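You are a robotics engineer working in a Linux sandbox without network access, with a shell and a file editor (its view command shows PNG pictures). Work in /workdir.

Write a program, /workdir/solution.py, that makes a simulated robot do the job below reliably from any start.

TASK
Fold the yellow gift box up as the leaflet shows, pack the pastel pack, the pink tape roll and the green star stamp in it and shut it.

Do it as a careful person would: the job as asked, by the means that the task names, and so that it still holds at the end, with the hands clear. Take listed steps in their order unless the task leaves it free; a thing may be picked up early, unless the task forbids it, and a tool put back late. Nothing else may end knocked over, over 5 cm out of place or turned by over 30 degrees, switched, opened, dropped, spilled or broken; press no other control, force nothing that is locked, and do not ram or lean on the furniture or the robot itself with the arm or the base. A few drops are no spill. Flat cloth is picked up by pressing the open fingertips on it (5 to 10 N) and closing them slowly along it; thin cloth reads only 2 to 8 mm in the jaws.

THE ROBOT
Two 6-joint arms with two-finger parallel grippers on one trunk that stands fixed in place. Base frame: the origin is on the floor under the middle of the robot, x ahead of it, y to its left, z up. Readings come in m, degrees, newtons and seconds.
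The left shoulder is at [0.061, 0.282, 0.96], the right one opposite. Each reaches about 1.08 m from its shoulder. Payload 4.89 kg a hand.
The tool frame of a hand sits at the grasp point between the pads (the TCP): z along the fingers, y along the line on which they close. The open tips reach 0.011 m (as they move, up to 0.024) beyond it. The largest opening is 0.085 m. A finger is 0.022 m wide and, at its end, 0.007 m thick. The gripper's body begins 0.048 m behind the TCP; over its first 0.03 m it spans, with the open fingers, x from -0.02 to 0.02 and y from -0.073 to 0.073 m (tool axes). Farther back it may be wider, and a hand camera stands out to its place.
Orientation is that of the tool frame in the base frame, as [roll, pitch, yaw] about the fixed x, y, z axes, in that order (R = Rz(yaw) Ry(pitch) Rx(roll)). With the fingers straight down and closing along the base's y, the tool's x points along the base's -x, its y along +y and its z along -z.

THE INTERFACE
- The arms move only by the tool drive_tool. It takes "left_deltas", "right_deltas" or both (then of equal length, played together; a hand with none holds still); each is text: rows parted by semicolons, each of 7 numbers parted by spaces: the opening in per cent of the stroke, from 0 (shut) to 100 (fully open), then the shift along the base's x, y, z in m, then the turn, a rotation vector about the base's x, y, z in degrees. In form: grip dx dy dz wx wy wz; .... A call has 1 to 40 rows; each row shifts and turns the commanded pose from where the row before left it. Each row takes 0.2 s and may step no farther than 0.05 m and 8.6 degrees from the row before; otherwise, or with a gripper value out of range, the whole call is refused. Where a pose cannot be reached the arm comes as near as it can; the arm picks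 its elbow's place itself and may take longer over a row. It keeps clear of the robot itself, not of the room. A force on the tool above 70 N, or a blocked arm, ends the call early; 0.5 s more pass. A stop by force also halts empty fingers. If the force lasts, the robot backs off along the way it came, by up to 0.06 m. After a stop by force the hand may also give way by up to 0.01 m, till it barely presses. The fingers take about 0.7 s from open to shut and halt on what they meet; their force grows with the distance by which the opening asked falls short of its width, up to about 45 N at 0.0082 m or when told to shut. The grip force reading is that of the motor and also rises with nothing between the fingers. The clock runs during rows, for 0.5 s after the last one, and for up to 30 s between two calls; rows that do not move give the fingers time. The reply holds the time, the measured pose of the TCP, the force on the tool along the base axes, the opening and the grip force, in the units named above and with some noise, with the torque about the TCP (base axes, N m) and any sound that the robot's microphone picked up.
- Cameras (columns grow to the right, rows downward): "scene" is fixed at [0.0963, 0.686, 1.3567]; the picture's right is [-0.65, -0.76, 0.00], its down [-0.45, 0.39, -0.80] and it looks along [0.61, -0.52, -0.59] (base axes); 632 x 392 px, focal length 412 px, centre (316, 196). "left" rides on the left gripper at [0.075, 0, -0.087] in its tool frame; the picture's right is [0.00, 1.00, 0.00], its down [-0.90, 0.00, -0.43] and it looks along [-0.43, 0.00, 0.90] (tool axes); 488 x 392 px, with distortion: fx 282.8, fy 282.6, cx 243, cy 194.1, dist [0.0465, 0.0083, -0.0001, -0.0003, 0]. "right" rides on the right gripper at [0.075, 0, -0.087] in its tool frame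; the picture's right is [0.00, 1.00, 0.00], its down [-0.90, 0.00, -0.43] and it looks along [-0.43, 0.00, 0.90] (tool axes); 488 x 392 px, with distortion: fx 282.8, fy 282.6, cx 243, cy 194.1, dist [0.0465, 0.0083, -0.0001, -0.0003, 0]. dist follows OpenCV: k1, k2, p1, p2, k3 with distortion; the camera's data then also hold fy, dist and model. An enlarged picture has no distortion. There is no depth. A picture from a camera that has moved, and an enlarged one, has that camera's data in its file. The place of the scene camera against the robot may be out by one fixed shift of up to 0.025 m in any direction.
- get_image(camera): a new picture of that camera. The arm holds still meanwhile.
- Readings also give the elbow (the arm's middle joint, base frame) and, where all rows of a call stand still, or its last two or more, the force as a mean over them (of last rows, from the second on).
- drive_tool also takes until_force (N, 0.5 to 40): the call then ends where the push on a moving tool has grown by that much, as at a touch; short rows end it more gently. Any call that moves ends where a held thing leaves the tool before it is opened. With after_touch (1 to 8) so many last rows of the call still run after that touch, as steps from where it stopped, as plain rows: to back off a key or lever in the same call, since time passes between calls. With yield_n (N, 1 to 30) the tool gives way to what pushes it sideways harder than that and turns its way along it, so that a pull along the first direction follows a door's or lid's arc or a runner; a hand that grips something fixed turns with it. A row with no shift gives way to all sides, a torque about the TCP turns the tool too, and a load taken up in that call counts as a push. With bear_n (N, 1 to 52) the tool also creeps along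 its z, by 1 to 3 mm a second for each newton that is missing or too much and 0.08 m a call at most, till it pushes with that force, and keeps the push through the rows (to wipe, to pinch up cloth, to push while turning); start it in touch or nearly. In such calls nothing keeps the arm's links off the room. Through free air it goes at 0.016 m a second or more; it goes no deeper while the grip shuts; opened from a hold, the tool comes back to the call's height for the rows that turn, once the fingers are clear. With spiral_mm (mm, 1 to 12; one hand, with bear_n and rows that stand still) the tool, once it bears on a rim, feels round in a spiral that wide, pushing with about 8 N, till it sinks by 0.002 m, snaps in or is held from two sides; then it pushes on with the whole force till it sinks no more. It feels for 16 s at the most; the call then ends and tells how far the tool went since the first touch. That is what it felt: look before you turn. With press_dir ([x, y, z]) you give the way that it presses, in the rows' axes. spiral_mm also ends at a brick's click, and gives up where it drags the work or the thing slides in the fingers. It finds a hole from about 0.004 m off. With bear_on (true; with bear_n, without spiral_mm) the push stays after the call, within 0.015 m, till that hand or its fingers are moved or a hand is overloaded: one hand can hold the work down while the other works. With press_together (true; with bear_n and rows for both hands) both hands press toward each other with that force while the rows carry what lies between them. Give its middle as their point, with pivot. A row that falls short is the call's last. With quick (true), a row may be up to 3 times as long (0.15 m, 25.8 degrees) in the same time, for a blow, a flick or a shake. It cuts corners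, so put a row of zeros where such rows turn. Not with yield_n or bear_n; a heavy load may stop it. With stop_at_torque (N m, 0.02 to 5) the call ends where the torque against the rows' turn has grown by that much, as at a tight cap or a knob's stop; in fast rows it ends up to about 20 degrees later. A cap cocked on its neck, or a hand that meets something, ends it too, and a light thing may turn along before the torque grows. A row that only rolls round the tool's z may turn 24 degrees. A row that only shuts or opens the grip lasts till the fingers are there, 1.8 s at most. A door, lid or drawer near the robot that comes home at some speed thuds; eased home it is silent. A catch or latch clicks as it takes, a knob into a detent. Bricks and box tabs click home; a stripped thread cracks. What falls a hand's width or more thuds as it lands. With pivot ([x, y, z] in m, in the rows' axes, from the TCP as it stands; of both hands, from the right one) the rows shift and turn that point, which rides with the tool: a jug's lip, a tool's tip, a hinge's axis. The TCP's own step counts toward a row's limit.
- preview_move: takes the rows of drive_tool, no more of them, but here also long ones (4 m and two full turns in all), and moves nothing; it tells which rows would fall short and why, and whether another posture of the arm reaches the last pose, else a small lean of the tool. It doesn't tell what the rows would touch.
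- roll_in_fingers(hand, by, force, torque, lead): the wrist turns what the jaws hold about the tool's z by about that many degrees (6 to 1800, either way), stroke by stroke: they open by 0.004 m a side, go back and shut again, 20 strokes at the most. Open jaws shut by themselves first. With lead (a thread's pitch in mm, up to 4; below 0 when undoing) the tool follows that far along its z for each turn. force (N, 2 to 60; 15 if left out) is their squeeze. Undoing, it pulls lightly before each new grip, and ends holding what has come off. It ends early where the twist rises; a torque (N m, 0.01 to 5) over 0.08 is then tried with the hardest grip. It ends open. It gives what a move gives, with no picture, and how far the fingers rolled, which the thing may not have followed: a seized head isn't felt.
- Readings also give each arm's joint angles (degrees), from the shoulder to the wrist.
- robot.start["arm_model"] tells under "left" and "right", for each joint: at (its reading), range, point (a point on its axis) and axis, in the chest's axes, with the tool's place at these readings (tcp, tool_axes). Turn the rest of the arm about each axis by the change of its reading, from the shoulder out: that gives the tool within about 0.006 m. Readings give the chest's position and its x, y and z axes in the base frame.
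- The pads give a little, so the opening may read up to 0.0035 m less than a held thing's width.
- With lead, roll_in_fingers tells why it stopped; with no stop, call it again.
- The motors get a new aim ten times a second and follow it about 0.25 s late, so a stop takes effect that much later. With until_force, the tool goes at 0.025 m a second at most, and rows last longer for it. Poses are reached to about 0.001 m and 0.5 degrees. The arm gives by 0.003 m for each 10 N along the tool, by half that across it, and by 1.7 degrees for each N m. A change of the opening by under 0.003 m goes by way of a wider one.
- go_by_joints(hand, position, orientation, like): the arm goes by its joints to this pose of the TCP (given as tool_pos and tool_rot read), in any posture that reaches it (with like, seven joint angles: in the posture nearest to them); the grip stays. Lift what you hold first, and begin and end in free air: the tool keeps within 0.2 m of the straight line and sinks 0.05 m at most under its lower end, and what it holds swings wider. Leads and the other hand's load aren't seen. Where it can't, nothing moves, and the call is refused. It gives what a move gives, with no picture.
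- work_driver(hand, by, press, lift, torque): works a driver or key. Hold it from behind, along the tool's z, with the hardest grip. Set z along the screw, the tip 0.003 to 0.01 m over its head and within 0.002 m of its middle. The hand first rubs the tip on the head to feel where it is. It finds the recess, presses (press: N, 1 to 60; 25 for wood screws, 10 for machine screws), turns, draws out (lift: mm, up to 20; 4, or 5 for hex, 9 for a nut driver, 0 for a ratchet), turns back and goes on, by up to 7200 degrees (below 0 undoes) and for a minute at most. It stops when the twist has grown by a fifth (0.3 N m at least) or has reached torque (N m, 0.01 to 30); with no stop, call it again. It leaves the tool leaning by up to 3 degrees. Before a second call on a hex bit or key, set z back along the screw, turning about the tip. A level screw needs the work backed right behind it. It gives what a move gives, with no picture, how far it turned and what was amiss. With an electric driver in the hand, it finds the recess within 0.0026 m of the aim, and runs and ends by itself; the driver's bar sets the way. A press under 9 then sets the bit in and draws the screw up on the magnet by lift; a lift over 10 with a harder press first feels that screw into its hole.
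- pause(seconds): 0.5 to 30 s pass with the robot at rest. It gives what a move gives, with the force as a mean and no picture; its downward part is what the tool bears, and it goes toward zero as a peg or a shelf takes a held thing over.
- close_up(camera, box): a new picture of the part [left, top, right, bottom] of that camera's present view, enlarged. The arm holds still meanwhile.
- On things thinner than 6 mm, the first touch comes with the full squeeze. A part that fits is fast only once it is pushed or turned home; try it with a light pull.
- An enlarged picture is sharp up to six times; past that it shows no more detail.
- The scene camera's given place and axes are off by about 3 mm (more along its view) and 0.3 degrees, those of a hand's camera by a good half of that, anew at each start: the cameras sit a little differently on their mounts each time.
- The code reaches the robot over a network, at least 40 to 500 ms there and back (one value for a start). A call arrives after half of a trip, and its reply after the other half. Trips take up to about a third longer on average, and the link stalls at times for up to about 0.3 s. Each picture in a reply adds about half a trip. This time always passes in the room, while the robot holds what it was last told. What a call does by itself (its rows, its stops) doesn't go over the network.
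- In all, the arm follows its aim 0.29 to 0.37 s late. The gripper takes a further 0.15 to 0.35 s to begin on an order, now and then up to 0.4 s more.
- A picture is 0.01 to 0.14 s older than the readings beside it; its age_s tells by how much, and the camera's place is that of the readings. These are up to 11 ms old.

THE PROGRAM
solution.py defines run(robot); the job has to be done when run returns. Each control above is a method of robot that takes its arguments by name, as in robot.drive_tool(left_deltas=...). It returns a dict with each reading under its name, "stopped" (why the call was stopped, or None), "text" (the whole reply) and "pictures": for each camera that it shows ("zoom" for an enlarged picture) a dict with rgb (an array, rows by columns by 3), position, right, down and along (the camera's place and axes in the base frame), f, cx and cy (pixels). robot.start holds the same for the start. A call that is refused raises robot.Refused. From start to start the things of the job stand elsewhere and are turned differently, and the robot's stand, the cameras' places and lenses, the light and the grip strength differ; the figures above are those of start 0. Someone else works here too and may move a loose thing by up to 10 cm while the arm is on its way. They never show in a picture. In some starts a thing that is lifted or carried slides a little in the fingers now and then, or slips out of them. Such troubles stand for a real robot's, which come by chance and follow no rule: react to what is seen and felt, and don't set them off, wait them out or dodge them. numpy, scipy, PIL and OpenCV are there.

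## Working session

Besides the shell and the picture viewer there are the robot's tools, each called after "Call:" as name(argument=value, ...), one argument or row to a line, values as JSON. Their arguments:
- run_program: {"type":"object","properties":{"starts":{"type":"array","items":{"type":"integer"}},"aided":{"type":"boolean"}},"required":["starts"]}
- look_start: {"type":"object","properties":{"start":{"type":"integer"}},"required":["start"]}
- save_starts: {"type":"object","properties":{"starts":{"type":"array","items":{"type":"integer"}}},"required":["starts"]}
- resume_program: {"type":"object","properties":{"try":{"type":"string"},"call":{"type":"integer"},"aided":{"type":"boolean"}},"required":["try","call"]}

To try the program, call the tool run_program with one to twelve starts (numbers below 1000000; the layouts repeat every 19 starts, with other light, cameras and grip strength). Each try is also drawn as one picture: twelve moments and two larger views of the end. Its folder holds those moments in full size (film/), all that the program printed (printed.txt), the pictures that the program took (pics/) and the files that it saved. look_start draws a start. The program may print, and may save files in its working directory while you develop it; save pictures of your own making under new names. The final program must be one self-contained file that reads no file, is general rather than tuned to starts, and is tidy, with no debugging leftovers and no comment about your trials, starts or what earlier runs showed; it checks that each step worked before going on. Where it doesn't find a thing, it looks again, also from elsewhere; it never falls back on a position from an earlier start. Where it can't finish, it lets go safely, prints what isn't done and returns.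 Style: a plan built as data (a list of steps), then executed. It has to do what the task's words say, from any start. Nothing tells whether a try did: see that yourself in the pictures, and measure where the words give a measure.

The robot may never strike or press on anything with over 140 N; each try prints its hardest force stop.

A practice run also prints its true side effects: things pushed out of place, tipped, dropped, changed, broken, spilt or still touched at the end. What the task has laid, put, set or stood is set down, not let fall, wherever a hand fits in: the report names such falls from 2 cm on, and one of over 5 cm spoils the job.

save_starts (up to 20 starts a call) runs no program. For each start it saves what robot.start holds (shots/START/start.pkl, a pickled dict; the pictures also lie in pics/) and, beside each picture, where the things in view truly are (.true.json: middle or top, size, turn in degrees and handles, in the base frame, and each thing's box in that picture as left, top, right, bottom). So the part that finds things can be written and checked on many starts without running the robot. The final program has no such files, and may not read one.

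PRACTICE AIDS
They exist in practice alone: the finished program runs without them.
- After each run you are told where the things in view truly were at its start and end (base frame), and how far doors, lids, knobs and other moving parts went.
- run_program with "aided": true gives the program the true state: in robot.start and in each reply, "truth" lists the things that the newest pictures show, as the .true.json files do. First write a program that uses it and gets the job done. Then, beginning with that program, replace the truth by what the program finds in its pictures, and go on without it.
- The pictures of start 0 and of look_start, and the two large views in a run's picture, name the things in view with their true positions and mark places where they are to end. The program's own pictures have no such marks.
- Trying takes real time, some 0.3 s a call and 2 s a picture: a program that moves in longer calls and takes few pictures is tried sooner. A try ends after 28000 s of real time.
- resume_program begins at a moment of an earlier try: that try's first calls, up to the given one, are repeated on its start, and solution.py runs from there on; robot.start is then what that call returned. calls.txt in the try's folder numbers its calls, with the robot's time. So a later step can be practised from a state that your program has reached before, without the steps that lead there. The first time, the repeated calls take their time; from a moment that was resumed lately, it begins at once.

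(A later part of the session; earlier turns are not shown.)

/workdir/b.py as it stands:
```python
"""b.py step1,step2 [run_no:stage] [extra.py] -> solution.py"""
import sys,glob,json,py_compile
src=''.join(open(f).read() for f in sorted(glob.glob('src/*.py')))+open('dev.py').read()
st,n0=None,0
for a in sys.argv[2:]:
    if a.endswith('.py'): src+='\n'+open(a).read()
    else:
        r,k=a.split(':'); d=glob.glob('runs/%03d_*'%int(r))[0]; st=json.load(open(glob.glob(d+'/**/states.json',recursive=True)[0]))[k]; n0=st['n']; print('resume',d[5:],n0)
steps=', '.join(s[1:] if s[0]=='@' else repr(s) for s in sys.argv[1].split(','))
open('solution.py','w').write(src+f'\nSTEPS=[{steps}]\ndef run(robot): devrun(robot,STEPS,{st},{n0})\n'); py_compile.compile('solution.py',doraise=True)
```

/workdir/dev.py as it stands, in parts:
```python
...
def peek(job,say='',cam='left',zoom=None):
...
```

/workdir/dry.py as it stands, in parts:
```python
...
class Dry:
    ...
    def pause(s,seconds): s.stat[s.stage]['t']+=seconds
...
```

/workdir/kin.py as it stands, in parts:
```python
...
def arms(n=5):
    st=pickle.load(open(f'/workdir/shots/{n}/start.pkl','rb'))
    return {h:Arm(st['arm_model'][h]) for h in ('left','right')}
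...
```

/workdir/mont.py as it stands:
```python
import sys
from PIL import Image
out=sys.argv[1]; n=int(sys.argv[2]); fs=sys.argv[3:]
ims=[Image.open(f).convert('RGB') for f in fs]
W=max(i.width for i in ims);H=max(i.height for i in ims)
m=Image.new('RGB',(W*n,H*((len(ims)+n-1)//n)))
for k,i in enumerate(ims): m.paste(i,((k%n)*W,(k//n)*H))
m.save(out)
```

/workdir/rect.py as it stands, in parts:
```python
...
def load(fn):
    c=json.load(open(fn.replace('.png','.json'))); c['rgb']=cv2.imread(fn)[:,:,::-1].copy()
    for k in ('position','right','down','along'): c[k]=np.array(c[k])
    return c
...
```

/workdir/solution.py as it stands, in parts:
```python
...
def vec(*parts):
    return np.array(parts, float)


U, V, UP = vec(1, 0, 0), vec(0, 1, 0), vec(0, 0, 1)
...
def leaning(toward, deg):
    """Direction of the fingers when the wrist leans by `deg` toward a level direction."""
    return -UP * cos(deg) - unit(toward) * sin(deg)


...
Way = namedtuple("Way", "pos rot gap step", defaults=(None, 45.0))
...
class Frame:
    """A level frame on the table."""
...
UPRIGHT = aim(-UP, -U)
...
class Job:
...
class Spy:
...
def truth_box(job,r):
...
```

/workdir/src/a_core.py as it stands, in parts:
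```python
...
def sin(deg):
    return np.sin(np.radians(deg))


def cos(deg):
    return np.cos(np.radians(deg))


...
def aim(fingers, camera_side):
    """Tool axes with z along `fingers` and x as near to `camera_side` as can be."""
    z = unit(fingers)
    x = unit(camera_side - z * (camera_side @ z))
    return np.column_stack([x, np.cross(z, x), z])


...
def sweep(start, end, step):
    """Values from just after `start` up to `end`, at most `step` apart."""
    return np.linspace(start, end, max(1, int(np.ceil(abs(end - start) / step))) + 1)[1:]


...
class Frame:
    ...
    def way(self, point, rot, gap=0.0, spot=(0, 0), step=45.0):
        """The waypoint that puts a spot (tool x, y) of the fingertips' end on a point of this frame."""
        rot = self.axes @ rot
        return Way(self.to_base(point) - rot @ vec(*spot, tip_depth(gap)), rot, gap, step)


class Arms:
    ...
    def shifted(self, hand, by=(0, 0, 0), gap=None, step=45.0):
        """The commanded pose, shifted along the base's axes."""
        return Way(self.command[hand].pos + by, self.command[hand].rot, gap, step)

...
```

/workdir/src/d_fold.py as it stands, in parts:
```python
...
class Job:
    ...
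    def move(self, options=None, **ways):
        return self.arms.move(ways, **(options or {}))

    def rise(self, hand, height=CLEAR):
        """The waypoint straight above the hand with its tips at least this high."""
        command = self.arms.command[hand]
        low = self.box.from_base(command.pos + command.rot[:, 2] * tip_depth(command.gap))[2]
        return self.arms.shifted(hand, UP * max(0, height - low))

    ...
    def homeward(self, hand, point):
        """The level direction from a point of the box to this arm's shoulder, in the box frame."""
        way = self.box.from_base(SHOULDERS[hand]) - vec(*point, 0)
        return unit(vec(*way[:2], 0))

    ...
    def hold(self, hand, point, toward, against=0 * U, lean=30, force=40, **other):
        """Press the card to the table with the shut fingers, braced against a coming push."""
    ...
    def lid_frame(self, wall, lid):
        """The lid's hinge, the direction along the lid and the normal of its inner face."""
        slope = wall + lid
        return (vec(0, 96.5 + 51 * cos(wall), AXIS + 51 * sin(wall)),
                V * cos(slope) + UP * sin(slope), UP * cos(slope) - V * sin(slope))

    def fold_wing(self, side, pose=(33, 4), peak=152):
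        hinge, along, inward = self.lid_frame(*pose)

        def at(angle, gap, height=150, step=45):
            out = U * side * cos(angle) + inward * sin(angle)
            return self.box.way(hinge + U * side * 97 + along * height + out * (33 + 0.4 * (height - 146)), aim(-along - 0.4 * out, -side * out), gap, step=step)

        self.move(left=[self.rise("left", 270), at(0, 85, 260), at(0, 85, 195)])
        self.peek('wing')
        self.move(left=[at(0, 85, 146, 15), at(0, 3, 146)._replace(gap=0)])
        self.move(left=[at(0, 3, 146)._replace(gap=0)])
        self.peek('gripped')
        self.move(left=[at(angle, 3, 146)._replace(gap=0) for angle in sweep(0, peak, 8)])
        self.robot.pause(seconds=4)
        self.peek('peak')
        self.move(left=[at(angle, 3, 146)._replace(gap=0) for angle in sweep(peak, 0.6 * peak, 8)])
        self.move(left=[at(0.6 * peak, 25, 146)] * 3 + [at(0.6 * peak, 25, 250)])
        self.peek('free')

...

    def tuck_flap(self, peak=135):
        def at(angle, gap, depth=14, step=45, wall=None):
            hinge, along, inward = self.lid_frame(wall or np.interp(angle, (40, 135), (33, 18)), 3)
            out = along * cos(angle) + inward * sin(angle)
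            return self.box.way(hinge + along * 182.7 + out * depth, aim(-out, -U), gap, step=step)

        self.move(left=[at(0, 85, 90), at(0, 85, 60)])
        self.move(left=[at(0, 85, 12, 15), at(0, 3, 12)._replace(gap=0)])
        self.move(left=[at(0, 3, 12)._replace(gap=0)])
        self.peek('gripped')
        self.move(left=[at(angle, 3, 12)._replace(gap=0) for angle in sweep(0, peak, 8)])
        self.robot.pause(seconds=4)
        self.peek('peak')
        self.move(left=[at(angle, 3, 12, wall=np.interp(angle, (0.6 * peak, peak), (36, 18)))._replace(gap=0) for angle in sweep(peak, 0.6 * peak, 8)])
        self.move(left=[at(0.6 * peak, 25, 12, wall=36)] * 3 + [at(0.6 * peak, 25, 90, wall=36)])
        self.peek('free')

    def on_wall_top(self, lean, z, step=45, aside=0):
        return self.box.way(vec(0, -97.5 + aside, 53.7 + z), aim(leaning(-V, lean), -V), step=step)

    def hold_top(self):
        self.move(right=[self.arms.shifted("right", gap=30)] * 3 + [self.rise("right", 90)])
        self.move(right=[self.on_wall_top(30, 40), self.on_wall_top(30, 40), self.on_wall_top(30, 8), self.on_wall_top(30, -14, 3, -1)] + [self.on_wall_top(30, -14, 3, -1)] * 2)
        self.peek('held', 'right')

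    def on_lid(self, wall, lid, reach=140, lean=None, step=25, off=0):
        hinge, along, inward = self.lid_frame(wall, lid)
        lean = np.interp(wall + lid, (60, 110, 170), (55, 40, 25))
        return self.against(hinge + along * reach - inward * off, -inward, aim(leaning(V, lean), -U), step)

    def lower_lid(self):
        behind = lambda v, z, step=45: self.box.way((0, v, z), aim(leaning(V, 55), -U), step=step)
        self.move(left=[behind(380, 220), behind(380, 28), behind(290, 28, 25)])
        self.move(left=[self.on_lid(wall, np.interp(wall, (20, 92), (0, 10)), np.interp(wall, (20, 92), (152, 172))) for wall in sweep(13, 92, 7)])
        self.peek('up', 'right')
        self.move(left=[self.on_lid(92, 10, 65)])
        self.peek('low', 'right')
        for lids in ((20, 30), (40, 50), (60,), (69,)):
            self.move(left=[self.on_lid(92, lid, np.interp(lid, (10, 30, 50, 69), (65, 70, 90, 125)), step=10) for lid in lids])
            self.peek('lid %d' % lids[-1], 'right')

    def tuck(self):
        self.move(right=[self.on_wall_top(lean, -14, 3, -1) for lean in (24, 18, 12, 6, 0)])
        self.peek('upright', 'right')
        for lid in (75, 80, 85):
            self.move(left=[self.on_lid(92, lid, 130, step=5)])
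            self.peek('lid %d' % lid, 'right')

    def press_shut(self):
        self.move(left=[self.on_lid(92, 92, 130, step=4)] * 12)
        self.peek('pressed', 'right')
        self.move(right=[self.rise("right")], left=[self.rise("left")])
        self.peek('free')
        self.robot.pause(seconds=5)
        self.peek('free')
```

```bash
cd /workdir
python3 - <<'E'
s=open('src/d_fold.py').read()
a=s.index('    def fold_wing'); b=s.index('    def tuck_flap')
s=s[:a]+'''    def wing_way(self, side, angle, outward, off, gap, height=146, tilt=0.15, step=45):
        """The hand along a wing's crease, rolled by `angle`, its fingertips `outward` and `off` the rolled plane."""
        hinge, along, inward = self.lid_frame(33, 4)
        out, normal = U * side * cos(angle) + inward * sin(angle), inward * cos(angle) - U * side * sin(angle)
        point = hinge + U * side * 97 + along * height + out * (outward + tilt * (height - 146)) + normal * off
        return self.box.way(point, aim(-along - tilt * out, -side * out), gap, step=step)

    def fold_wing(self, side):
        at = lambda *where, **how: self.wing_way(side, *where, **how)
        shut = lambda angle: at(angle, 26, 0, 3, 148)._replace(gap=0)
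        self.move(left=[self.rise("left", 230), at(0, 26, 60, 85, 200), at(0, 26, 0, 85, 185)])
        self.move(left=[at(0, 26, 0, 85, 148, step=15), shut(0)])
        self.move(left=[shut(0)])
        self.move(left=[shut(angle) for angle in sweep(0, 128, 8)] + [shut(128)] * 4 + [shut(angle) for angle in sweep(128, 72, 8)])
        self.move(left=[at(72, 26, 0, 30, 148)] * 3 + [at(72, 60, 0, 30, 152), at(0, 46, 9, 36, 150, 0.25)])
        self.peek('rolled')
        self.move(left=[at(0, 46, 9, 36, 144, 0.25), at(0, -8, 9, 36, 144, 0.25, step=8)])
        self.peek('wiped')
        self.move(left=[at(0, -8, 4, 9, 144, 0.25, step=2)] * 4)
        self.robot.pause(seconds=4)
        self.peek('squeezed')
        self.move(left=[at(0, -8, 9, 36, 144, 0.25, step=2)] * 3 + [at(0, 35, 9, 36, 144, 0.25, step=15), at(0, 35, 70, 36, 150, 0.25)])
        self.peek('free')

    def wings(self):
        self.move(right=[self.arms.shifted("right", gap=30)] * 3 + [self.rise("right", 90)])
        self.hold("right", (-10, -20), self.homeward("right", (-10, -20)), lean=20)
        self.fold_wing(-1)
        self.fold_wing(1)

'''+s[b:]
s=s.replace("""        self.move(right=[self.arms.shifted("right", gap=30)] * 3 + [self.rise("right", 90)])
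        self.move(right=[self.on_wall_top(30, 40)""","""        self.move(right=[self.rise("right", 90), self.on_wall_top(30, 40)""")
s=s.replace("(65, 70, 90, 125)","(65, 70, 78, 85)").replace("lid, 130, step=5","lid, 85, step=5").replace("92, 92, 130, step=4","92, 94, 85, step=4").replace("(55, 40, 25))","(55, 42, 40))")
open('src/d_fold.py','w').write(s)
E
python3 b.py near_side,draw_near,far_side,back_ears,front_ears,front_wall,crease_top,roll_over,press_tabs,grip_front,back_wall,wings,tuck_flap,hold_top,lower_lid,tuck,press_shut && python3 dry.py | tail -8;  python3 b.py wings,tuck_flap,hold_top,lower_lid,tuck,press_shut 29:wings
```

```text
grip_front      69/42    69/43    69/74    69/54    69/69    69/54    69/52    69/68    69/35    70/69    69/82   (8, 11) w2 60 t 4
back_wall      104/42   105/43   104/74   104/52   104/66   104/56   105/54   104/65   104/36   104/66   104/80   (10, 5) w2 47 t 19
wings          172/2  ! 183/2  ! 206/44   182/2  ! 207/12   206/20   206/16   207/8    157/2  ! 208/12   207/49   (10, 10) w2 40 t 68 ('left', [-36.0, 112.0, 2.0, -66.0, 46.0, -51.0])
tuck_flap      134/2  ! 136/2  !  48/57    45/25    46/39    31/41    28/39    45/38   123/2  !  46/39    47/62   (4, 7) w2 14 t 19 ('left', [-12.0, 4.0, 163.0, -66.0, 119.0, -13.0])
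hold_top       287/39   290/41   127/73   120/52   129/68   112/52   111/49   127/66   277/32   129/68   131/80   (4, 4) w2 62 t 6
lower_lid       72/32 !  75/32 ! 109/72   109/50   109/64   109/54   110/52   109/62    98/76 ! 109/64   109/78   (10, 7) w2 6 t 20 ('left', [-170.0, -95.0, 59.0, -57.0, 130.0, 175.0])
tuck            20/21 !  24/24 !  50/64    50/39    50/57    50/42    50/39    49/55   158/2  !  50/57    50/72   (10, 5) w2 30 t 7 ('left', [-170.0, -95.0, 63.0, -57.0, 129.0, 175.0])
press_shut       5/10 !   7/15 !  49/61    49/34    49/53    49/37    50/34    49/52   156/2  !  49/54    49/69   (12, 7) w2 3 t 11 ('left', [-170.0, -95.0, 55.0, -58.0, 130.0, 175.0])
resume 029_start5 98
```

Call:
resume_program(
  try="029_start5",
  call=98,
  aided=true,
)

```text
start 5: the program ran to its end; ended at 403 s after 68 calls; force stops 0; side effects: none; picture: runs/033_start5/film.png
truly, at the start (base frame, m): yellow gift box middle [0.68, 0.185, 0.741], turned 0.0 degrees; pastel pack middle [0.695, -0.135, 0.754], turned 87.0 degrees; yellow gift box inside top [0.68, 0.187, 0.743], turned 0.0 degrees; pink tape roll middle [0.787, -0.13, 0.754], turned 81.0 degrees; green star stamp middle [0.843, -0.177, 0.755], turned 69.0 degrees; yellow gift box left side middle [0.553, 0.186, 0.741], turned to 0.0 degrees (shut 90.0, open 0.0); yellow gift box left back ear middle [0.553, 0.307, 0.741], turned to 0.0 degrees (shut 90.0, open 0.0); yellow gift box back wall middle [0.68, 0.308, 0.741], turned to -0.0 degrees (shut 90.0, open 0.0); wooden board middle [0.759, -0.145, 0.745], turned 81.0 degrees; yellow gift box left front ear middle [0.553, 0.063, 0.741], turned to -0.0 degrees (shut 90.0, open 0.0); yellow gift box front wall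 middle [0.68, 0.063, 0.741], turned to -0.0 degrees (shut 90.0, open 0.0); yellow gift box left lid wing middle [0.563, 0.428, 0.741], turned to 0.0 degrees (shut 90.0, open 0.0); yellow gift box lid middle [0.68, 0.425, 0.741], turned to 0.0 degrees (shut 90.0, open 0.0); yellow gift box right side middle [0.807, 0.185, 0.741], turned to 0.0 degrees (shut 90.0, open 0.0); yellow gift box right back ear middle [0.807, 0.307, 0.741], turned to 0.0 degrees (shut 90.0, open 0.0); yellow gift box wall top middle [0.68, 0.034, 0.741], turned to -0.0 degrees (shut 90.0, open 0.0)
truly, at the end (base frame, m): pastel pack middle [0.695, -0.135, 0.754], turned 87.0 degrees; pink tape roll middle [0.787, -0.13, 0.754], turned 81.0 degrees; green star stamp middle [0.843, -0.177, 0.755], turned 69.0 degrees; yellow gift box lid middle [0.635, 0.234, 0.792], turned to 92.9 degrees (shut 90.0, open 0.0); yellow gift box wall top middle [0.635, 0.133, 0.792], turned to 90.8 degrees (shut 90.0, open 0.0); yellow gift box lid flap middle [0.635, 0.141, 0.77], turned to 86.8 degrees (shut 90.0, open 0.0); yellow gift box front wall middle [0.635, 0.13, 0.767], turned to 89.4 degrees (shut 90.0, open 0.0); yellow gift box inner wall middle [0.635, 0.137, 0.767], turned to 88.4 degrees (shut 90.0, open 0.0); yellow gift box back wall middle [0.636, 0.324, 0.767], turned to 87.5 degrees (shut 90.0, open 0.0); yellow gift box left front ear middle [0.562, 0.134, 0.767], turned to 89.6 degrees (shut 90.0, open 0.0); yellow gift box right lid wing middle [0.732, 0.23, 0.772], turned to 91.2 degrees (shut 90.0, open 0.0); yellow gift box left lid wing middle [0.539, 0.231, 0.772], turned to 90.4 degrees (shut 90.0, open 0.0); yellow gift box right side middle [0.737, 0.226, 0.767], turned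 to 89.5 degrees (shut 90.0, open 0.0); yellow gift box left side middle [0.534, 0.227, 0.767], turned to 89.5 degrees (shut 90.0, open 0.0); wooden board middle [0.759, -0.145, 0.745], turned 81.0 degrees; leaflet middle [0.996, 0.254, 0.873], turned -94.0 degrees
truly, parts that move: yellow gift box left side turns from 90 (shut) to 0 (open) degrees: 0 at the start, 0 to 89.6 on the way, 89.5 at the end; yellow gift box left back ear turns from 90 (shut) to 0 (open) degrees: 0 at the start, 0 to 90.1 on the way, 89.4 at the end; yellow gift box back wall turns from 90 (shut) to 0 (open) degrees: -0 at the start, -0 to 90.5 on the way, 87.5 at the end; yellow gift box left front ear turns from 90 (shut) to 0 (open) degrees: -0 at the start, -0 to 89.6 on the way, 89.6 at the end; yellow gift box front wall turns from 90 (shut) to 0 (open) degrees: -0 at the start, -0 to 90.5 on the way, 89.4 at the end; yellow gift box left lid wing turns from 90 (shut) to 0 (open) degrees: 0 at the start, -0.1 to 153.8 on the way, 90.4 at the end; yellow gift box lid turns from 90 (shut) to 0 (open) degrees: 0 at the start, 0 to 93.3 on the way, 92.9 at the end; yellow gift box right side turns from 90 (shut) to 0 (open) degrees: 0 at the start, 0 to 89.7 on the way, 89.5 at the end
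.9] w2.9
#105 t280 l[-103.9 242.5 137.7] F[-0.1 2.7 1.9] e[1.1 0. -0.5] w2.9
  > rolled off[0.3 0.5] yaw+0.0 tilt0 bw=33 fw=89 iw=93 lbe=85 lfe=90 llw=62 ls=90 l=4 lff=-4 rs=90 wt=86
#108 t287 l[-88.3 247.8 121.7] F[-4.5 0.4 0.4] e[0.3 -1.1 -1.2] w36.1
  > wiped off[1.3 0.5] yaw-0.2 tilt0 llw=123
  > squeezed off[1.3 0.5] yaw-0.3 tilt0 llw=154 lff=-2
  > free off[1.3 0.5] yaw-0.3 tilt0 llw=90 rbe=85
#118 t312 l[105.9 242.8 137.9] F[0.3 2.3 0.3] e[0.9 0.3 -0.3] w2.8
  > rolled off[1.3 0.5] yaw+0.0 tilt0 bw=34 rfe=90 rlw=62
#121 t319 l[90.6 248.9 122.7] F[4.5 0.2 -0.1] e[2. 0. -0.2] w36.1
  > wiped off[0.3 0.5] yaw+0.3 tilt0 bw=32 lff=-6 rlw=122
#123 t322 l[89.2 251.9 119. ] F[2.8 0.8 1.9] e[0.6 0. 0.1] w11.5
  > squeezed off[0.3 0.5] yaw+0.3 tilt0 lff=-3 rlw=155
  > free off[0.3 0.5] yaw+0.0 tilt0 rlw=91
== tuck_flap #127 rt106
#130 t337 l[0.5 296.2 144. ] F[2. 0.4 1.2] e[0.5 -0.6 0.5] w2.9
  > gripped off[0.3 0.5] yaw+0.0 tilt0 lff=-1
#132 t342 l[0.8 305.6 89.3] F[0.4 6.7 2.5] e[0.8 0.9 1.7] w3.4
  > peak off[0.3 0.5] yaw+0.3 tilt0 bw=16 lff=134
#135 t349 l[0.6 273.6 157.1] F[1.7 3.5 2.8] e[0.6 -0.2 0.3] w2.7
  > free off[0.3 0.5] yaw+0.0 tilt0 bw=26 lff=78
== hold_top #137 rt144
#138 t358 r[-2.3 -96.8 53. ] F[-5.5 -2.4 27. ] e[-2.4 1.4 13.1] w0.1
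  > held off[-0.7 -0.5] yaw+0.0 tilt0 
== lower_lid #139 rt151
  > up off[-0.7 -0.5] yaw+0.0 tilt1 bw=89 lbe=90 l=13 rbe=90
#143 t372 l[0.6 86.1 117.2] F[0.3 2. 1.2] e[0.6 0. 0.2] w0.0
  > low off[-0.7 -0.5] yaw+0.0 tilt0 
#145 t374 l[0.4 60.9 114. ] F[-0.1 2.1 0.7] e[0.5 0.5 0.6] w0.0
  > lid 30 off[-0.7 -0.5] yaw+0.0 tilt2 l=31
  > lid 50 off[ 0.3 -0.5] yaw+0.0 tilt0 l=52
#149 t378 l[0.7 23.9 93.8] F[-0. 1.5 1.4] e[0.8 0.1 0.6] w0.0
  > lid 60 off[ 0.3 -0.5] yaw+0.0 tilt0 l=61
  > lid 69 off[ 0.3 -0.5] yaw+0.0 tilt0 l=70
== tuck #152 rt187
#153 t383 r[-1.2 -97.7 53.5] F[-2.3 -5.7 26.8] e[-1.5 0.7 13.8] w0.1
  > upright off[ 0.3 -0.5] yaw+0.0 tilt0 iw=90 lff=98 wt=90
#155 t385 l[0.7 12.6 76.4] F[0.3 2.1 1.2] e[0.8 -0.2 0.8] w0.0
  > lid 75 off[ 0.3 -0.5] yaw+0.0 tilt0 l=75 lff=99
#157 t387 l[1.7 11.2 70.4] F[0.8 -0.3 3.2] e[1.7 0.1 1.4] w0.0
  > lid 80 off[ 0.3 -0.5] yaw+0.0 tilt0 l=80
#159 t389 l[1.5 11.8 64.5] F[-1.5 4.3 7.8] e[1.6 1.7 2.5] w0.0
  > lid 85 off[ 0.3 -0.5] yaw+0.0 tilt0 l=84 lff=96
== press_shut #160 rt204
#161 t393 l[1.6 9.1 53.1] F[-0.6 0.2 9.6] e[1.6 -0.4 3.6] w0.0
  > pressed off[0.3 0.5] yaw+0.0 tilt0 l=93 lff=87
  > free off[-0.7  0.5] yaw+0.0 tilt0 
  > free off[-0.7  0.5] yaw+0.0 tilt0
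```

View /workdir/runs/033_start5/film.png

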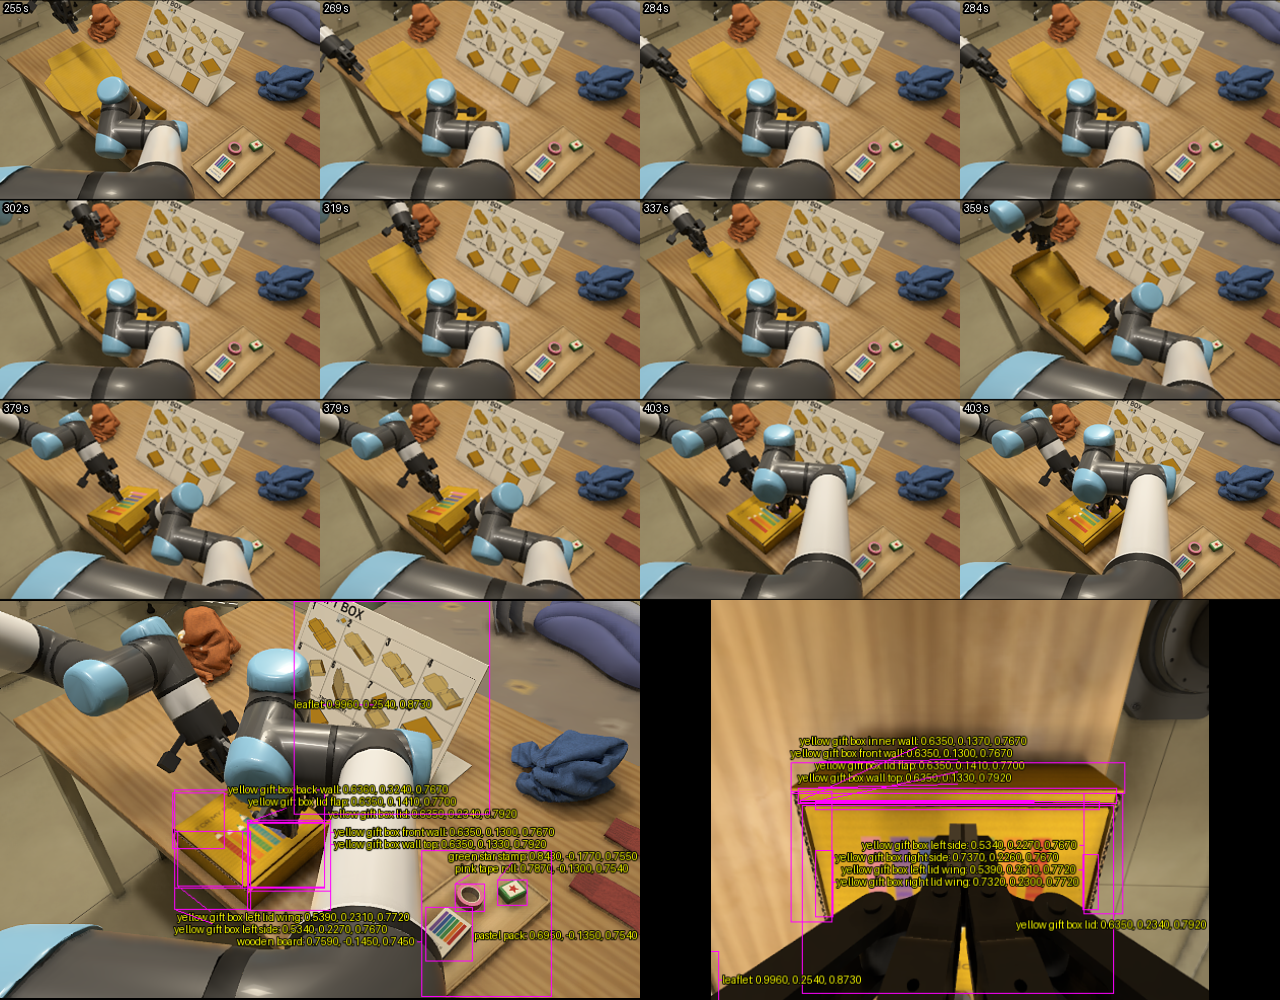

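```bash
cd /workdir
mkdir -p bak/033 && cp -r src bak/033/; cat rect.py; cat shots/5/pics/000_right.json; python3 - <<'E'
import json,glob
for n in range(19):
    T={t['name']:t for c in ('scene','left','right') for t in json.load(open(f'shots/{n}/pics/000_{c}.true.json'))['things']}
    f=lambda k:('%4.0f %4.0f %4.0f'%(T[k]['centre'][0]*1e3,T[k]['centre'][1]*1e3,T[k]['yaw']) if k in T else ' '*14)
    print(n,'|'.join(f(k) for k in ('yellow gift box','wooden board','pastel pack','pink tape roll','green star stamp','leaflet')))
E
```

```text
import json,numpy as np,cv2
def load(fn):
    c=json.load(open(fn.replace('.png','.json'))); c['rgb']=cv2.imread(fn)[:,:,::-1].copy()
    for k in ('position','right','down','along'): c[k]=np.array(c[k])
    return c
def project(c,P):
    d=P-c['position']; z=d@c['along']; x=d@c['right']/z; y=d@c['down']/z
    if 'dist' in c:
        k1,k2,p1,p2,k3=c['dist']; r=x*x+y*y; g=1+k1*r+k2*r*r+k3*r**3
        x,y=x*g+2*p1*x*y+p2*(r+2*x*x), y*g+p1*(r+2*y*y)+2*p2*x*y
    return np.stack([c['f']*x+c['cx'],c.get('fy',c['f'])*y+c['cy']],-1)
def rect(c,o,yaw,ur,vr,res,z):
    u=np.arange(ur[0],ur[1],res);v=np.arange(vr[1],vr[0],-res)
    U,V=np.meshgrid(u,v);a=np.radians(yaw)
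    P=np.stack([o[0]+U*np.cos(a)-V*np.sin(a),o[1]+U*np.sin(a)+V*np.cos(a),U*0+z],-1)
    p=project(c,P).astype(np.float32)
    return cv2.remap(c['rgb'],p[...,0]-.5,p[...,1]-.5,cv2.INTER_CUBIC)
{"position": [0.5864, -0.2282, 1.1182], "right": [0.0017, 1.0, 0.0002], "down": [0.9027, -0.0017, 0.4302], "along": [0.4302, -0.0006, -0.9027], "f": 282.8, "cx": 243.0, "cy": 194.1, "fy": 282.6, "dist": [0.0465, 0.0083, -0.0001, -0.0003, 0], "model": "radial", "age_s": 0.048}0  778  266   19|              | 848 -118   93| 939 -103   87|1000 -145   75|              
1  802  263   -6| 766 -159  -36| 804 -106  -30| 767 -191  -36| 700 -219  -48|              
2  780  273  -10| 768  -75   84| 703  -67   90| 795  -58   84| 853 -102   72|              
3  801  128  -10| 758 -318   24| 732 -259   30| 787 -333   24| 777 -406   12|              
4  764  204   -5| 785 -156 -133| 832 -200 -127| 753 -154 -133| 733  -83 -145|              
5  680  185    0| 759 -145   81| 695 -135   87| 787 -130   81| 843 -177   69|              
6  774  257  -18| 714 -177  168| 701 -241  174| 699 -149  168| 749  -95  156|              
7  807  219   17| 725 -177    2| 723 -112    8| 746 -201    2| 710 -265  -10|              
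8  782   51  -19|              | 873 -301  -77| 786 -332  -83| 719 -302  -95|              
9  691  272   26| 772  -82  102| 708  -95  108| 792  -57  102| 862  -81   90|              
10  719  244    4| 716 -129  132| 668 -173  138| 721  -98  132| 793  -83  120|              
11  821  201    1| 730 -180 -170| 742 -244 -164| 706 -159 -170| 732  -91  178|              
12  691  284    6| 665  -41  102| 602  -55  108| 685  -16  102| 755  -40   90|              
13  695  188    1|              | 778 -142   94| 869 -124   88| 931 -164   76|              
14  787  127   -1| 794 -167  -81| 858 -157  -75| 772 -191  -81| 704 -163  -93|              
15  816  216    2| 796 -235  -44| 841 -188  -38| 793 -267  -44| 722 -286  -56|              
16  834  148   10| 811 -140  -83| 875 -132  -77| 789 -163  -83| 721 -133  -95|              
17  755  103    2|              | 809 -175   17| 845 -260   11| 820 -329   -1|              
18  740  196  -17| 729 -130  -92| 794 -132  -86| 704 -150  -92| 642 -110 -104|              
```

```bash
cd /workdir && cat > ex/x.py <<'E'
def x(s):
    s.robot.quiet=True
    T={}
    def shot(cam):
        r=s.robot.get_image(camera=cam)
        T.update({t['name']:t for t in r['truth'] if 'pivot' not in t})
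        return r
    down=lambda p,side=-U,lean=0: Way(vec(*p),aim(leaning(-U,lean),side),85)
    s.move(left=[down((640,260,1080))],right=[down((640,-200,1020))])
    r=shot('left'); f=truth_box(s,r)[0]; shot('right')
    print(f.origin,f.yaw)
    P=[np.array(T[n]['centre'])*1e3 for n in ('pastel pack','pink tape roll','green star stamp') if n in T]
    s.move(left=[f.way((-20,60,270),UPRIGHT,85)],right=[down((min(900,P[0][0]),P[0][1],840),lean=20)])
    shot('left'); shot('right')
    s.move(left=[f.way((-20,60,270),aim(-UP,V),85)],right=[down((min(930,P[-1][0])-15,P[-1][1],820),lean=20)])
    shot('left'); shot('right')
    json.dump(dict(box=[*f.origin,f.yaw],things=T),open('truth.json','w'))
def run(robot):
    spy=Spy(robot); job=Job(spy); spy.job=job; job.box=Frame((0,0,740),0); x(job)
E
python3 b.py @x ex/x.py && sed -i '$ d' solution.py && tail -3 solution.py; cat shots/5/pics/000_right.true.json | head -c 1500
```

```text
    spy=Spy(robot); job=Job(spy); spy.job=job; job.box=Frame((0,0,740),0); x(job)

STEPS=[x]
{"time_s": 0.0, "things": [{"name": "yellow gift box", "centre": [0.68, 0.185, 0.741], "size": [0.203, 0.193, 0.003], "yaw": 0.0, "tilt": 0, "foot_top_z": [0.74, 0.743], "box": [463, 128, 495, 205]}, {"name": "pastel pack", "centre": [0.695, -0.135, 0.754], "size": [0.05, 0.09, 0.016], "yaw": 87.0, "tilt": 0, "foot_top_z": [0.746, 0.762], "box": [292, 112, 344, 184]}, {"name": "yellow gift box inside", "top": [0.68, 0.187, 0.743], "size": [0.176, 0.156], "yaw": 0.0}, {"name": "pink tape roll", "centre": [0.787, -0.13, 0.754], "size": [0.044, 0.044, 0.016], "yaw": 81.0, "tilt": 0, "foot_top_z": [0.746, 0.762], "box": [296, 195, 329, 227]}, {"name": "green star stamp", "centre": [0.843, -0.177, 0.755], "size": [0.03, 0.04, 0.018], "yaw": 69.0, "tilt": 0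, "foot_top_z": [0.746, 0.764], "box": [264, 228, 291, 257]}, {"name": "yellow gift box left side", "centre": [0.553, 0.186, 0.741], "moves": "turns", "axis": [0.0, 1.0, 0.0], "pivot": [0.578, 0.186, 0.741], "now": 0.0, "shut_open": [90.0, 0.0]}, {"name": "yellow gift box left back ear", "centre": [0.553, 0.307, 0.741], "handles": [[0.563, 0.329, 0.741]], "moves": "turns", "axis": [1.0, 0.0, 0.0], "pivot": [0.552, 0.279, 0.741], "now": 0.0, "shut_open": [90.0, 0.0]}, {"name": "yellow gift box back wall", "centre": [0.68, 0.308, 0.741], "moves": "turns", "axis": [1.0, 0.0, 0.0], "pivot": [0.68, 0.282, 0.741], "now": -0.0, "shut_open": [90.0, 0.0]}, {"name": "wooden board", "centre": [0.759, -0.145, 0.745], "size": [0.14, 0.26, 0.0
```

Call:
run_program(
  starts=[0,3,8,12],
  aided=true,
)

```text
start 0: the program ran to its end; ended at 10 s after 9 calls; force stops 0; side effects: none; picture: runs/034_start0/film.png
truly, at the start (base frame, m): yellow gift box middle [0.778, 0.266, 0.741], turned 19.0 degrees; pastel pack middle [0.848, -0.118, 0.754], turned 93.0 degrees; yellow gift box inside top [0.778, 0.268, 0.743], turned 19.0 degrees; pink tape roll middle [0.939, -0.103, 0.754], turned 87.0 degrees; green star stamp middle [1.0, -0.145, 0.755], turned 75.0 degrees; yellow gift box left side middle [0.658, 0.225, 0.741], turned to 0.0 degrees (shut 90.0, open 0.0); yellow gift box left back ear middle [0.619, 0.34, 0.741], turned to 0.0 degrees (shut 90.0, open 0.0); yellow gift box back wall middle [0.739, 0.382, 0.741], turned to -0.0 degrees (shut 90.0, open 0.0); yellow gift box left front ear middle [0.698, 0.109, 0.741], turned to -0.0 degrees (shut 90.0, open 0.0); yellow gift box left lid wing middle [0.589, 0.458, 0.741], turned to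 0.0 degrees (shut 90.0, open 0.0); yellow gift box front wall middle [0.818, 0.15, 0.741], turned to -0.0 degrees (shut 90.0, open 0.0); yellow gift box lid middle [0.701, 0.493, 0.741], turned to -0.0 degrees (shut 90.0, open 0.0); yellow gift box right side middle [0.899, 0.307, 0.741], turned to 0.0 degrees (shut 90.0, open 0.0); yellow gift box wall top middle [0.827, 0.123, 0.741], turned to -0.0 degrees (shut 90.0, open 0.0); yellow gift box right back ear middle [0.859, 0.423, 0.741], turned to 0.0 degrees (shut 90.0, open 0.0); yellow gift box inner wall middle [0.837, 0.096, 0.741], turned to 0.0 degrees (shut 90.0, open 0.0)
truly, at the end (base frame, m): yellow gift box middle [0.778, 0.266, 0.741], turned 19.0 degrees; pastel pack middle [0.848, -0.118, 0.754], turned 93.0 degrees; yellow gift box inside top [0.778, 0.268, 0.743], turned 19.0 degrees; pink tape roll middle [0.939, -0.103, 0.754], turned 87.0 degrees; green star stamp middle [1.0, -0.145, 0.755], turned 75.0 degrees; wooden board middle [0.913, -0.122, 0.745], turned 87.0 degrees; red sock middle [1.017, -0.381, 0.744]; yellow gift box inner wall middle [0.837, 0.096, 0.741], turned to 0.0 degrees (shut 90.0, open 0.0); yellow gift box back wall middle [0.739, 0.382, 0.741], turned to -0.0 degrees (shut 90.0, open 0.0); yellow gift box wall top middle [0.827, 0.123, 0.741], turned to -0.0 degrees (shut 90.0, open 0.0); yellow gift box left side middle [0.658, 0.225, 0.741], turned to 0.0 degrees (shut 90.0, open 0.0); yellow gift box left back ear middle [0.619, 0.34, 0.741], turned to 0.0 degrees (shut 90.0, open 0.0); yellow gift box front wall middle [0.818, 0.15, 0.741], turned to -0.0 degrees (shut 90.0, open 0.0); yellow gift box right side middle [0.899, 0.307, 0.741], turned to 0.0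 degrees (shut 90.0, open 0.0); yellow gift box right back ear middle [0.859, 0.423, 0.741], turned to 0.0 degrees (shut 90.0, open 0.0); yellow gift box lid middle [0.701, 0.493, 0.741], turned to -0.0 degrees (shut 90.0, open 0.0)
truly, parts that move: yellow gift box left side turns from 90 (shut) to 0 (open) degrees: 0 at the start, 0 to 0 on the way, 0 at the end; yellow gift box left back ear turns from 90 (shut) to 0 (open) degrees: 0 at the start, 0 to 0 on the way, 0 at the end; yellow gift box back wall turns from 90 (shut) to 0 (open) degrees: -0 at the start, -0 to -0 on the way, -0 at the end; yellow gift box left front ear turns from 90 (shut) to 0 (open) degrees: -0 at the start, -0 to -0 on the way, -0 at the end; yellow gift box left lid wing turns from 90 (shut) to 0 (open) degrees: 0 at the start, 0 to 0 on the way, 0 at the end; yellow gift box front wall turns from 90 (shut) to 0 (open) degrees: -0 at the start, -0 to -0 on the way, -0 at the end; yellow gift box lid turns from 90 (shut) to 0 (open) degrees: -0 at the start, -0 to -0 on the way, -0 at the end; yellow gift box right side turns from 90 (shut) to 0 (open) degrees: 0 at the start, 0 to 0 on the way, 0 at the end
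[778. 266. 740.] 18.996654155488557

start 3: the program ran to its end; ended at 9 s after 9 calls; force stops 0; side effects: none; picture: runs/034_start3/film.png
truly, at the start (base frame, m): yellow gift box middle [0.801, 0.128, 0.741], turned -10.0 degrees; pastel pack middle [0.732, -0.259, 0.754], turned 30.0 degrees; yellow gift box inside top [0.801, 0.129, 0.743], turned -10.0 degrees; pink tape roll middle [0.787, -0.333, 0.754], turned 24.0 degrees; green star stamp middle [0.777, -0.406, 0.755], turned 12.0 degrees; yellow gift box left side middle [0.676, 0.151, 0.741], turned to 0.0 degrees (shut 90.0, open 0.0); yellow gift box left front ear middle [0.654, 0.03, 0.741], turned to -0.0 degrees (shut 90.0, open 0.0); yellow gift box left back ear middle [0.698, 0.27, 0.741], turned to 0.0 degrees (shut 90.0, open 0.0); yellow gift box front wall middle [0.778, 0.007, 0.741], turned to -0.0 degrees (shut 90.0, open 0.0); yellow gift box wall top middle [0.773, -0.021, 0.741], turned to -0.0 degrees (shut 90.0, open 0.0); wooden board middle [0.758, -0.318, 0.745], turned 24.0 degrees; yellow gift box inner wall middle [0.768, -0.049, 0.741], turned to 0.0 degrees (shut 90.0, open 0.0); yellow gift box back wall middle [0.823, 0.248, 0.741], turned to -0.0 degrees (shut 90.0, open 0.0); yellow gift box left lid wing middle [0.73, 0.388, 0.741], turned to 0.0 degrees (shut 90.0, open 0.0); yellow gift box right side middle [0.926, 0.104, 0.741], turned to 0.0 degrees (shut 90.0, open 0.0); yellow gift box right front ear middle [0.903, -0.016, 0.741], turned to -0.0 degrees (shut 90.0, open 0.0)
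truly, at the end (base frame, m): yellow gift box middle [0.801, 0.128, 0.741], turned -10.0 degrees; pastel pack middle [0.732, -0.259, 0.754], turned 30.0 degrees; yellow gift box inside top [0.801, 0.129, 0.743], turned -10.0 degrees; pink tape roll middle [0.787, -0.333, 0.754], turned 24.0 degrees; green star stamp middle [0.777, -0.406, 0.755], turned 12.0 degrees; wooden board middle [0.758, -0.318, 0.745], turned 24.0 degrees; yellow face cloth middle [0.791, -0.57, 0.755]; red sock middle [1.017, -0.48, 0.744]; yellow gift box back wall middle [0.823, 0.248, 0.741], turned to -0.0 degrees (shut 90.0, open 0.0); yellow gift box left side middle [0.676, 0.151, 0.741], turned to 0.0 degrees (shut 90.0, open 0.0); yellow gift box left back ear middle [0.698, 0.27, 0.741], turned to 0.0 degrees (shut 90.0, open 0.0); yellow gift box right side middle [0.926, 0.104, 0.741], turned to 0.0 degrees (shut 90.0, open 0.0); yellow gift box right back ear middle [0.948, 0.224, 0.741], turned to 0.0 degrees (shut 90.0, open 0.0); yellow gift box lid middle [0.844, 0.363, 0.741], turned to 0.0 degrees (shut 90.0, open 0.0); yellow gift box front wall middle [0.778, 0.007, 0.741], turned to -0.0 degrees (shut 90.0, open 0.0); blue face cloth middle [0.754, -0.745, 0.755]
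truly, parts that move: yellow gift box left side turns from 90 (shut) to 0 (open) degrees: 0 at the start, 0 to 0 on the way, 0 at the end; yellow gift box left front ear turns from 90 (shut) to 0 (open) degrees: -0 at the start, -0 to -0 on the way, -0 at the end; yellow gift box left back ear turns from 90 (shut) to 0 (open) degrees: 0 at the start, 0 to 0 on the way, 0 at the end; yellow gift box front wall turns from 90 (shut) to 0 (open) degrees: -0 at the start, -0 to -0 on the way, -0 at the end; yellow gift box wall top turns from 90 (shut) to 0 (open) degrees: -0 at the start, -0 to -0 on the way, -0 at the end; yellow gift box inner wall turns from 90 (shut) to 0 (open) degrees: 0 at the start, 0 to 0 on the way, 0 at the end; yellow gift box back wall turns from 90 (shut) to 0 (open) degrees: -0 at the start, -0 to -0 on the way, -0 at the end; yellow gift box left lid wing turns from 90 (shut) to 0 (open) degrees: 0 at the start, 0 to 0 on the way, 0 at the end
[801. 128. 740.] -10.437475351118167

start 8: the program ran to its end; ended at 8 s after 9 calls; force stops 0; side effects: none; picture: runs/034_start8/film.png
truly, at the start (base frame, m): yellow gift box middle [0.782, 0.051, 0.741], turned -19.0 degrees; pastel pack middle [0.873, -0.301, 0.754], turned -77.0 degrees; yellow gift box inside top [0.782, 0.053, 0.743], turned -19.0 degrees; pink tape roll middle [0.786, -0.332, 0.754], turned -83.0 degrees; green star stamp middle [0.719, -0.302, 0.755], turned -95.0 degrees; yellow gift box left side middle [0.662, 0.093, 0.741], turned to 0.0 degrees (shut 90.0, open 0.0); yellow gift box left back ear middle [0.702, 0.208, 0.741], turned to 0.0 degrees (shut 90.0, open 0.0); yellow gift box left front ear middle [0.621, -0.022,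 0.741], turned to -0.0 degrees (shut 90.0, open 0.0); yellow gift box left lid wing middle [0.751, 0.319, 0.741], turned to 0.0 degrees (shut 90.0, open 0.0); yellow gift box back wall middle [0.822, 0.167, 0.741], turned to -0.0 degrees (shut 90.0, open 0.0); yellow gift box front wall middle [0.741, -0.064, 0.741], turned to -0.0 degrees (shut 90.0, open 0.0); yellow gift box lid middle [0.861, 0.277, 0.741], turned to 0.0 degrees (shut 90.0, open 0.0); yellow gift box wall top middle [0.732, -0.091, 0.741], turned to -0.0 degrees (shut 90.0, open 0.0); yellow gift box inner wall middle [0.722, -0.118, 0.741], turned to 0.0 degrees (shut 90.0, open 0.0); yellow gift box right side middle [0.902, 0.009, 0.741], turned to 0.0 degrees (shut 90.0, open 0.0); yellow gift box right back ear middle [0.942, 0.124, 0.741], turned to 0.0 degrees (shut 90.0, open 0.0)
truly, at the end (base frame, m): yellow gift box middle [0.782, 0.051, 0.741], turned -19.0 degrees; pastel pack middle [0.873, -0.301, 0.754], turned -77.0 degrees; yellow gift box inside top [0.782, 0.053, 0.743], turned -19.0 degrees; pink tape roll middle [0.786, -0.332, 0.754], turned -83.0 degrees; green star stamp middle [0.719, -0.302, 0.755], turned -95.0 degrees; wooden board middle [0.809, -0.309, 0.745], turned -83.0 degrees; yellow gift box inner wall middle [0.722, -0.118, 0.741], turned to 0.0 degrees (shut 90.0, open 0.0); yellow gift box wall top middle [0.732, -0.091, 0.741], turned to -0.0 degrees (shut 90.0, open 0.0); yellow gift box front wall middle [0.741, -0.064, 0.741], turned to -0.0 degrees (shut 90.0, open 0.0); yellow gift box right front ear middle [0.861, -0.106, 0.741], turned to -0.0 degrees (shut 90.0, open 0.0); yellow gift box back wall middle [0.822, 0.167, 0.741], turned to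 -0.0 degrees (shut 90.0, open 0.0); yellow face cloth middle [0.791, -0.57, 0.755]; yellow gift box left front ear middle [0.621, -0.022, 0.741], turned to -0.0 degrees (shut 90.0, open 0.0); yellow gift box left side middle [0.662, 0.093, 0.741], turned to 0.0 degrees (shut 90.0, open 0.0); yellow gift box left back ear middle [0.702, 0.208, 0.741], turned to 0.0 degrees (shut 90.0, open 0.0); yellow gift box right side middle [0.902, 0.009, 0.741], turned to 0.0 degrees (shut 90.0, open 0.0)
truly, parts that move: yellow gift box left side turns from 90 (shut) to 0 (open) degrees: 0 at the start, 0 to 0 on the way, 0 at the end; yellow gift box left back ear turns from 90 (shut) to 0 (open) degrees: 0 at the start, 0 to 0 on the way, 0 at the end; yellow gift box left front ear turns from 90 (shut) to 0 (open) degrees: -0 at the start, -0 to -0 on the way, -0 at the end; yellow gift box left lid wing turns from 90 (shut) to 0 (open) degrees: 0 at the start, 0 to 0 on the way, 0 at the end; yellow gift box back wall turns from 90 (shut) to 0 (open) degrees: -0 at the start, -0 to -0 on the way, -0 at the end; yellow gift box front wall turns from 90 (shut) to 0 (open) degrees: -0 at the start, -0 to -0 on the way, -0 at the end; yellow gift box lid turns from 90 (shut) to 0 (open) degrees: 0 at the start, 0 to 0 on the way, 0 at the end; yellow gift box wall top turns from 90 (shut) to 0 (open) degrees: -0 at the start, -0 to -0 on the way, -0 at the end
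[782.  51. 740.] -19.374139768657585

start 12: the program ran to its end; ended at 8 s after 9 calls; force stops 0; side effects: none; picture: runs/034_start12/film.png
truly, at the start (base frame, m): yellow gift box middle [0.691, 0.284, 0.741], turned 6.0 degrees; pastel pack middle [0.602, -0.055, 0.754], turned 108.0 degrees; yellow gift box inside top [0.691, 0.286, 0.743], turned 6.0 degrees; pink tape roll middle [0.685, -0.016, 0.754], turned 102.0 degrees; green star stamp middle [0.755, -0.04, 0.755], turned 90.0 degrees; wooden board middle [0.665, -0.041, 0.745], turned 102.0 degrees; yellow gift box left back ear middle [0.552, 0.392, 0.741], turned to 0.0 degrees (shut 90.0, open 0.0); yellow gift box left side middle [0.564, 0.271, 0.741], turned to 0.0 degrees (shut 90.0, open 0.0); yellow gift box left front ear middle [0.577, 0.149, 0.741], turned to -0.0 degrees (shut 90.0, open 0.0); yellow gift box inner wall middle [0.709, 0.105, 0.741], turned to 0.0 degrees (shut 90.0, open 0.0); yellow face cloth middle [0.691, -0.37, 0.755]; yellow gift box wall top middle [0.706, 0.133, 0.741], turned to -0.0 degrees (shut 90.0, open 0.0); yellow gift box left lid wing middle [0.55, 0.513, 0.741], turned to 0.0 degrees (shut 90.0, open 0.0); yellow gift box back wall middle [0.679, 0.405, 0.741], turned to -0.0 degrees (shut 90.0, open 0.0); yellow gift box front wall middle [0.703, 0.162, 0.741], turned to -0.0 degrees (shut 90.0, open 0.0); yellow gift box lid middle [0.667, 0.522, 0.741], turned to 0.0 degrees (shut 90.0, open 0.0)
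truly, at the end (base frame, m): yellow gift box middle [0.691, 0.284, 0.741], turned 6.0 degrees; pastel pack middle [0.602, -0.055, 0.754], turned 108.0 degrees; yellow gift box inside top [0.691, 0.286, 0.743], turned 6.0 degrees; pink tape roll middle [0.685, -0.016, 0.754], turned 102.0 degrees; green star stamp middle [0.755, -0.04, 0.755], turned 90.0 degrees; wooden board middle [0.665, -0.041, 0.745], turned 102.0 degrees; yellow gift box inner wall middle [0.709, 0.105, 0.741], turned to 0.0 degrees (shut 90.0, open 0.0); yellow gift box wall top middle [0.706, 0.133, 0.741], turned to -0.0 degrees (shut 90.0, open 0.0); yellow gift box front wall middle [0.703, 0.162, 0.741], turned to -0.0 degrees (shut 90.0, open 0.0); yellow gift box right front ear middle [0.83, 0.175, 0.741], turned to -0.0 degrees (shut 90.0, open 0.0); yellow gift box left front ear middle [0.577, 0.149, 0.741], turned to -0.0 degrees (shut 90.0, open 0.0); yellow gift box back wall middle [0.679, 0.405, 0.741], turned to -0.0 degrees (shut 90.0, open 0.0); yellow gift box left side middle [0.564, 0.271, 0.741], turned to 0.0 degrees (shut 90.0, open 0.0); yellow gift box left back ear middle [0.552, 0.392, 0.741], turned to 0.0 degrees (shut 90.0, open 0.0); red sock middle [0.917, -0.28, 0.744]; yellow gift box right side middle [0.818, 0.297, 0.741], turned to 0.0 degrees (shut 90.0, open 0.0)
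truly, parts that move: yellow gift box left back ear turns from 90 (shut) to 0 (open) degrees: 0 at the start, 0 to 0 on the way, 0 at the end; yellow gift box left side turns from 90 (shut) to 0 (open) degrees: 0 at the start, 0 to 0 on the way, 0 at the end; yellow gift box left front ear turns from 90 (shut) to 0 (open) degrees: -0 at the start, -0 to -0 on the way, -0 at the end; yellow gift box inner wall turns from 90 (shut) to 0 (open) degrees: 0 at the start, 0 to 0 on the way, 0 at the end; yellow gift box wall top turns from 90 (shut) to 0 (open) degrees: -0 at the start, -0 to -0 on the way, -0 at the end; yellow gift box left lid wing turns from 90 (shut) to 0 (open) degrees: 0 at the start, 0 to 0 on the way, 0 at the end; yellow gift box back wall turns from 90 (shut) to 0 (open) degrees: -0 at the start, -0 to -0 on the way, -0 at the end; yellow gift box front wall turns from 90 (shut) to 0 (open) degrees: -0 at the start, -0 to -0 on the way, -0 at the end
[691. 284. 740.] 5.946863053973516
```

```bash
cd /workdir; python3 mont.py tmp/m.png 3 $(for s in 0 3 8 12; do ls runs/034_start$s/pics/*right.png | tail -3; done); python3 mont.py tmp/n.png 3 $(for s in 0 8; do ls runs/034_start$s/pics/*left.png | tail -3; done)
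```

```text
(no output)
```

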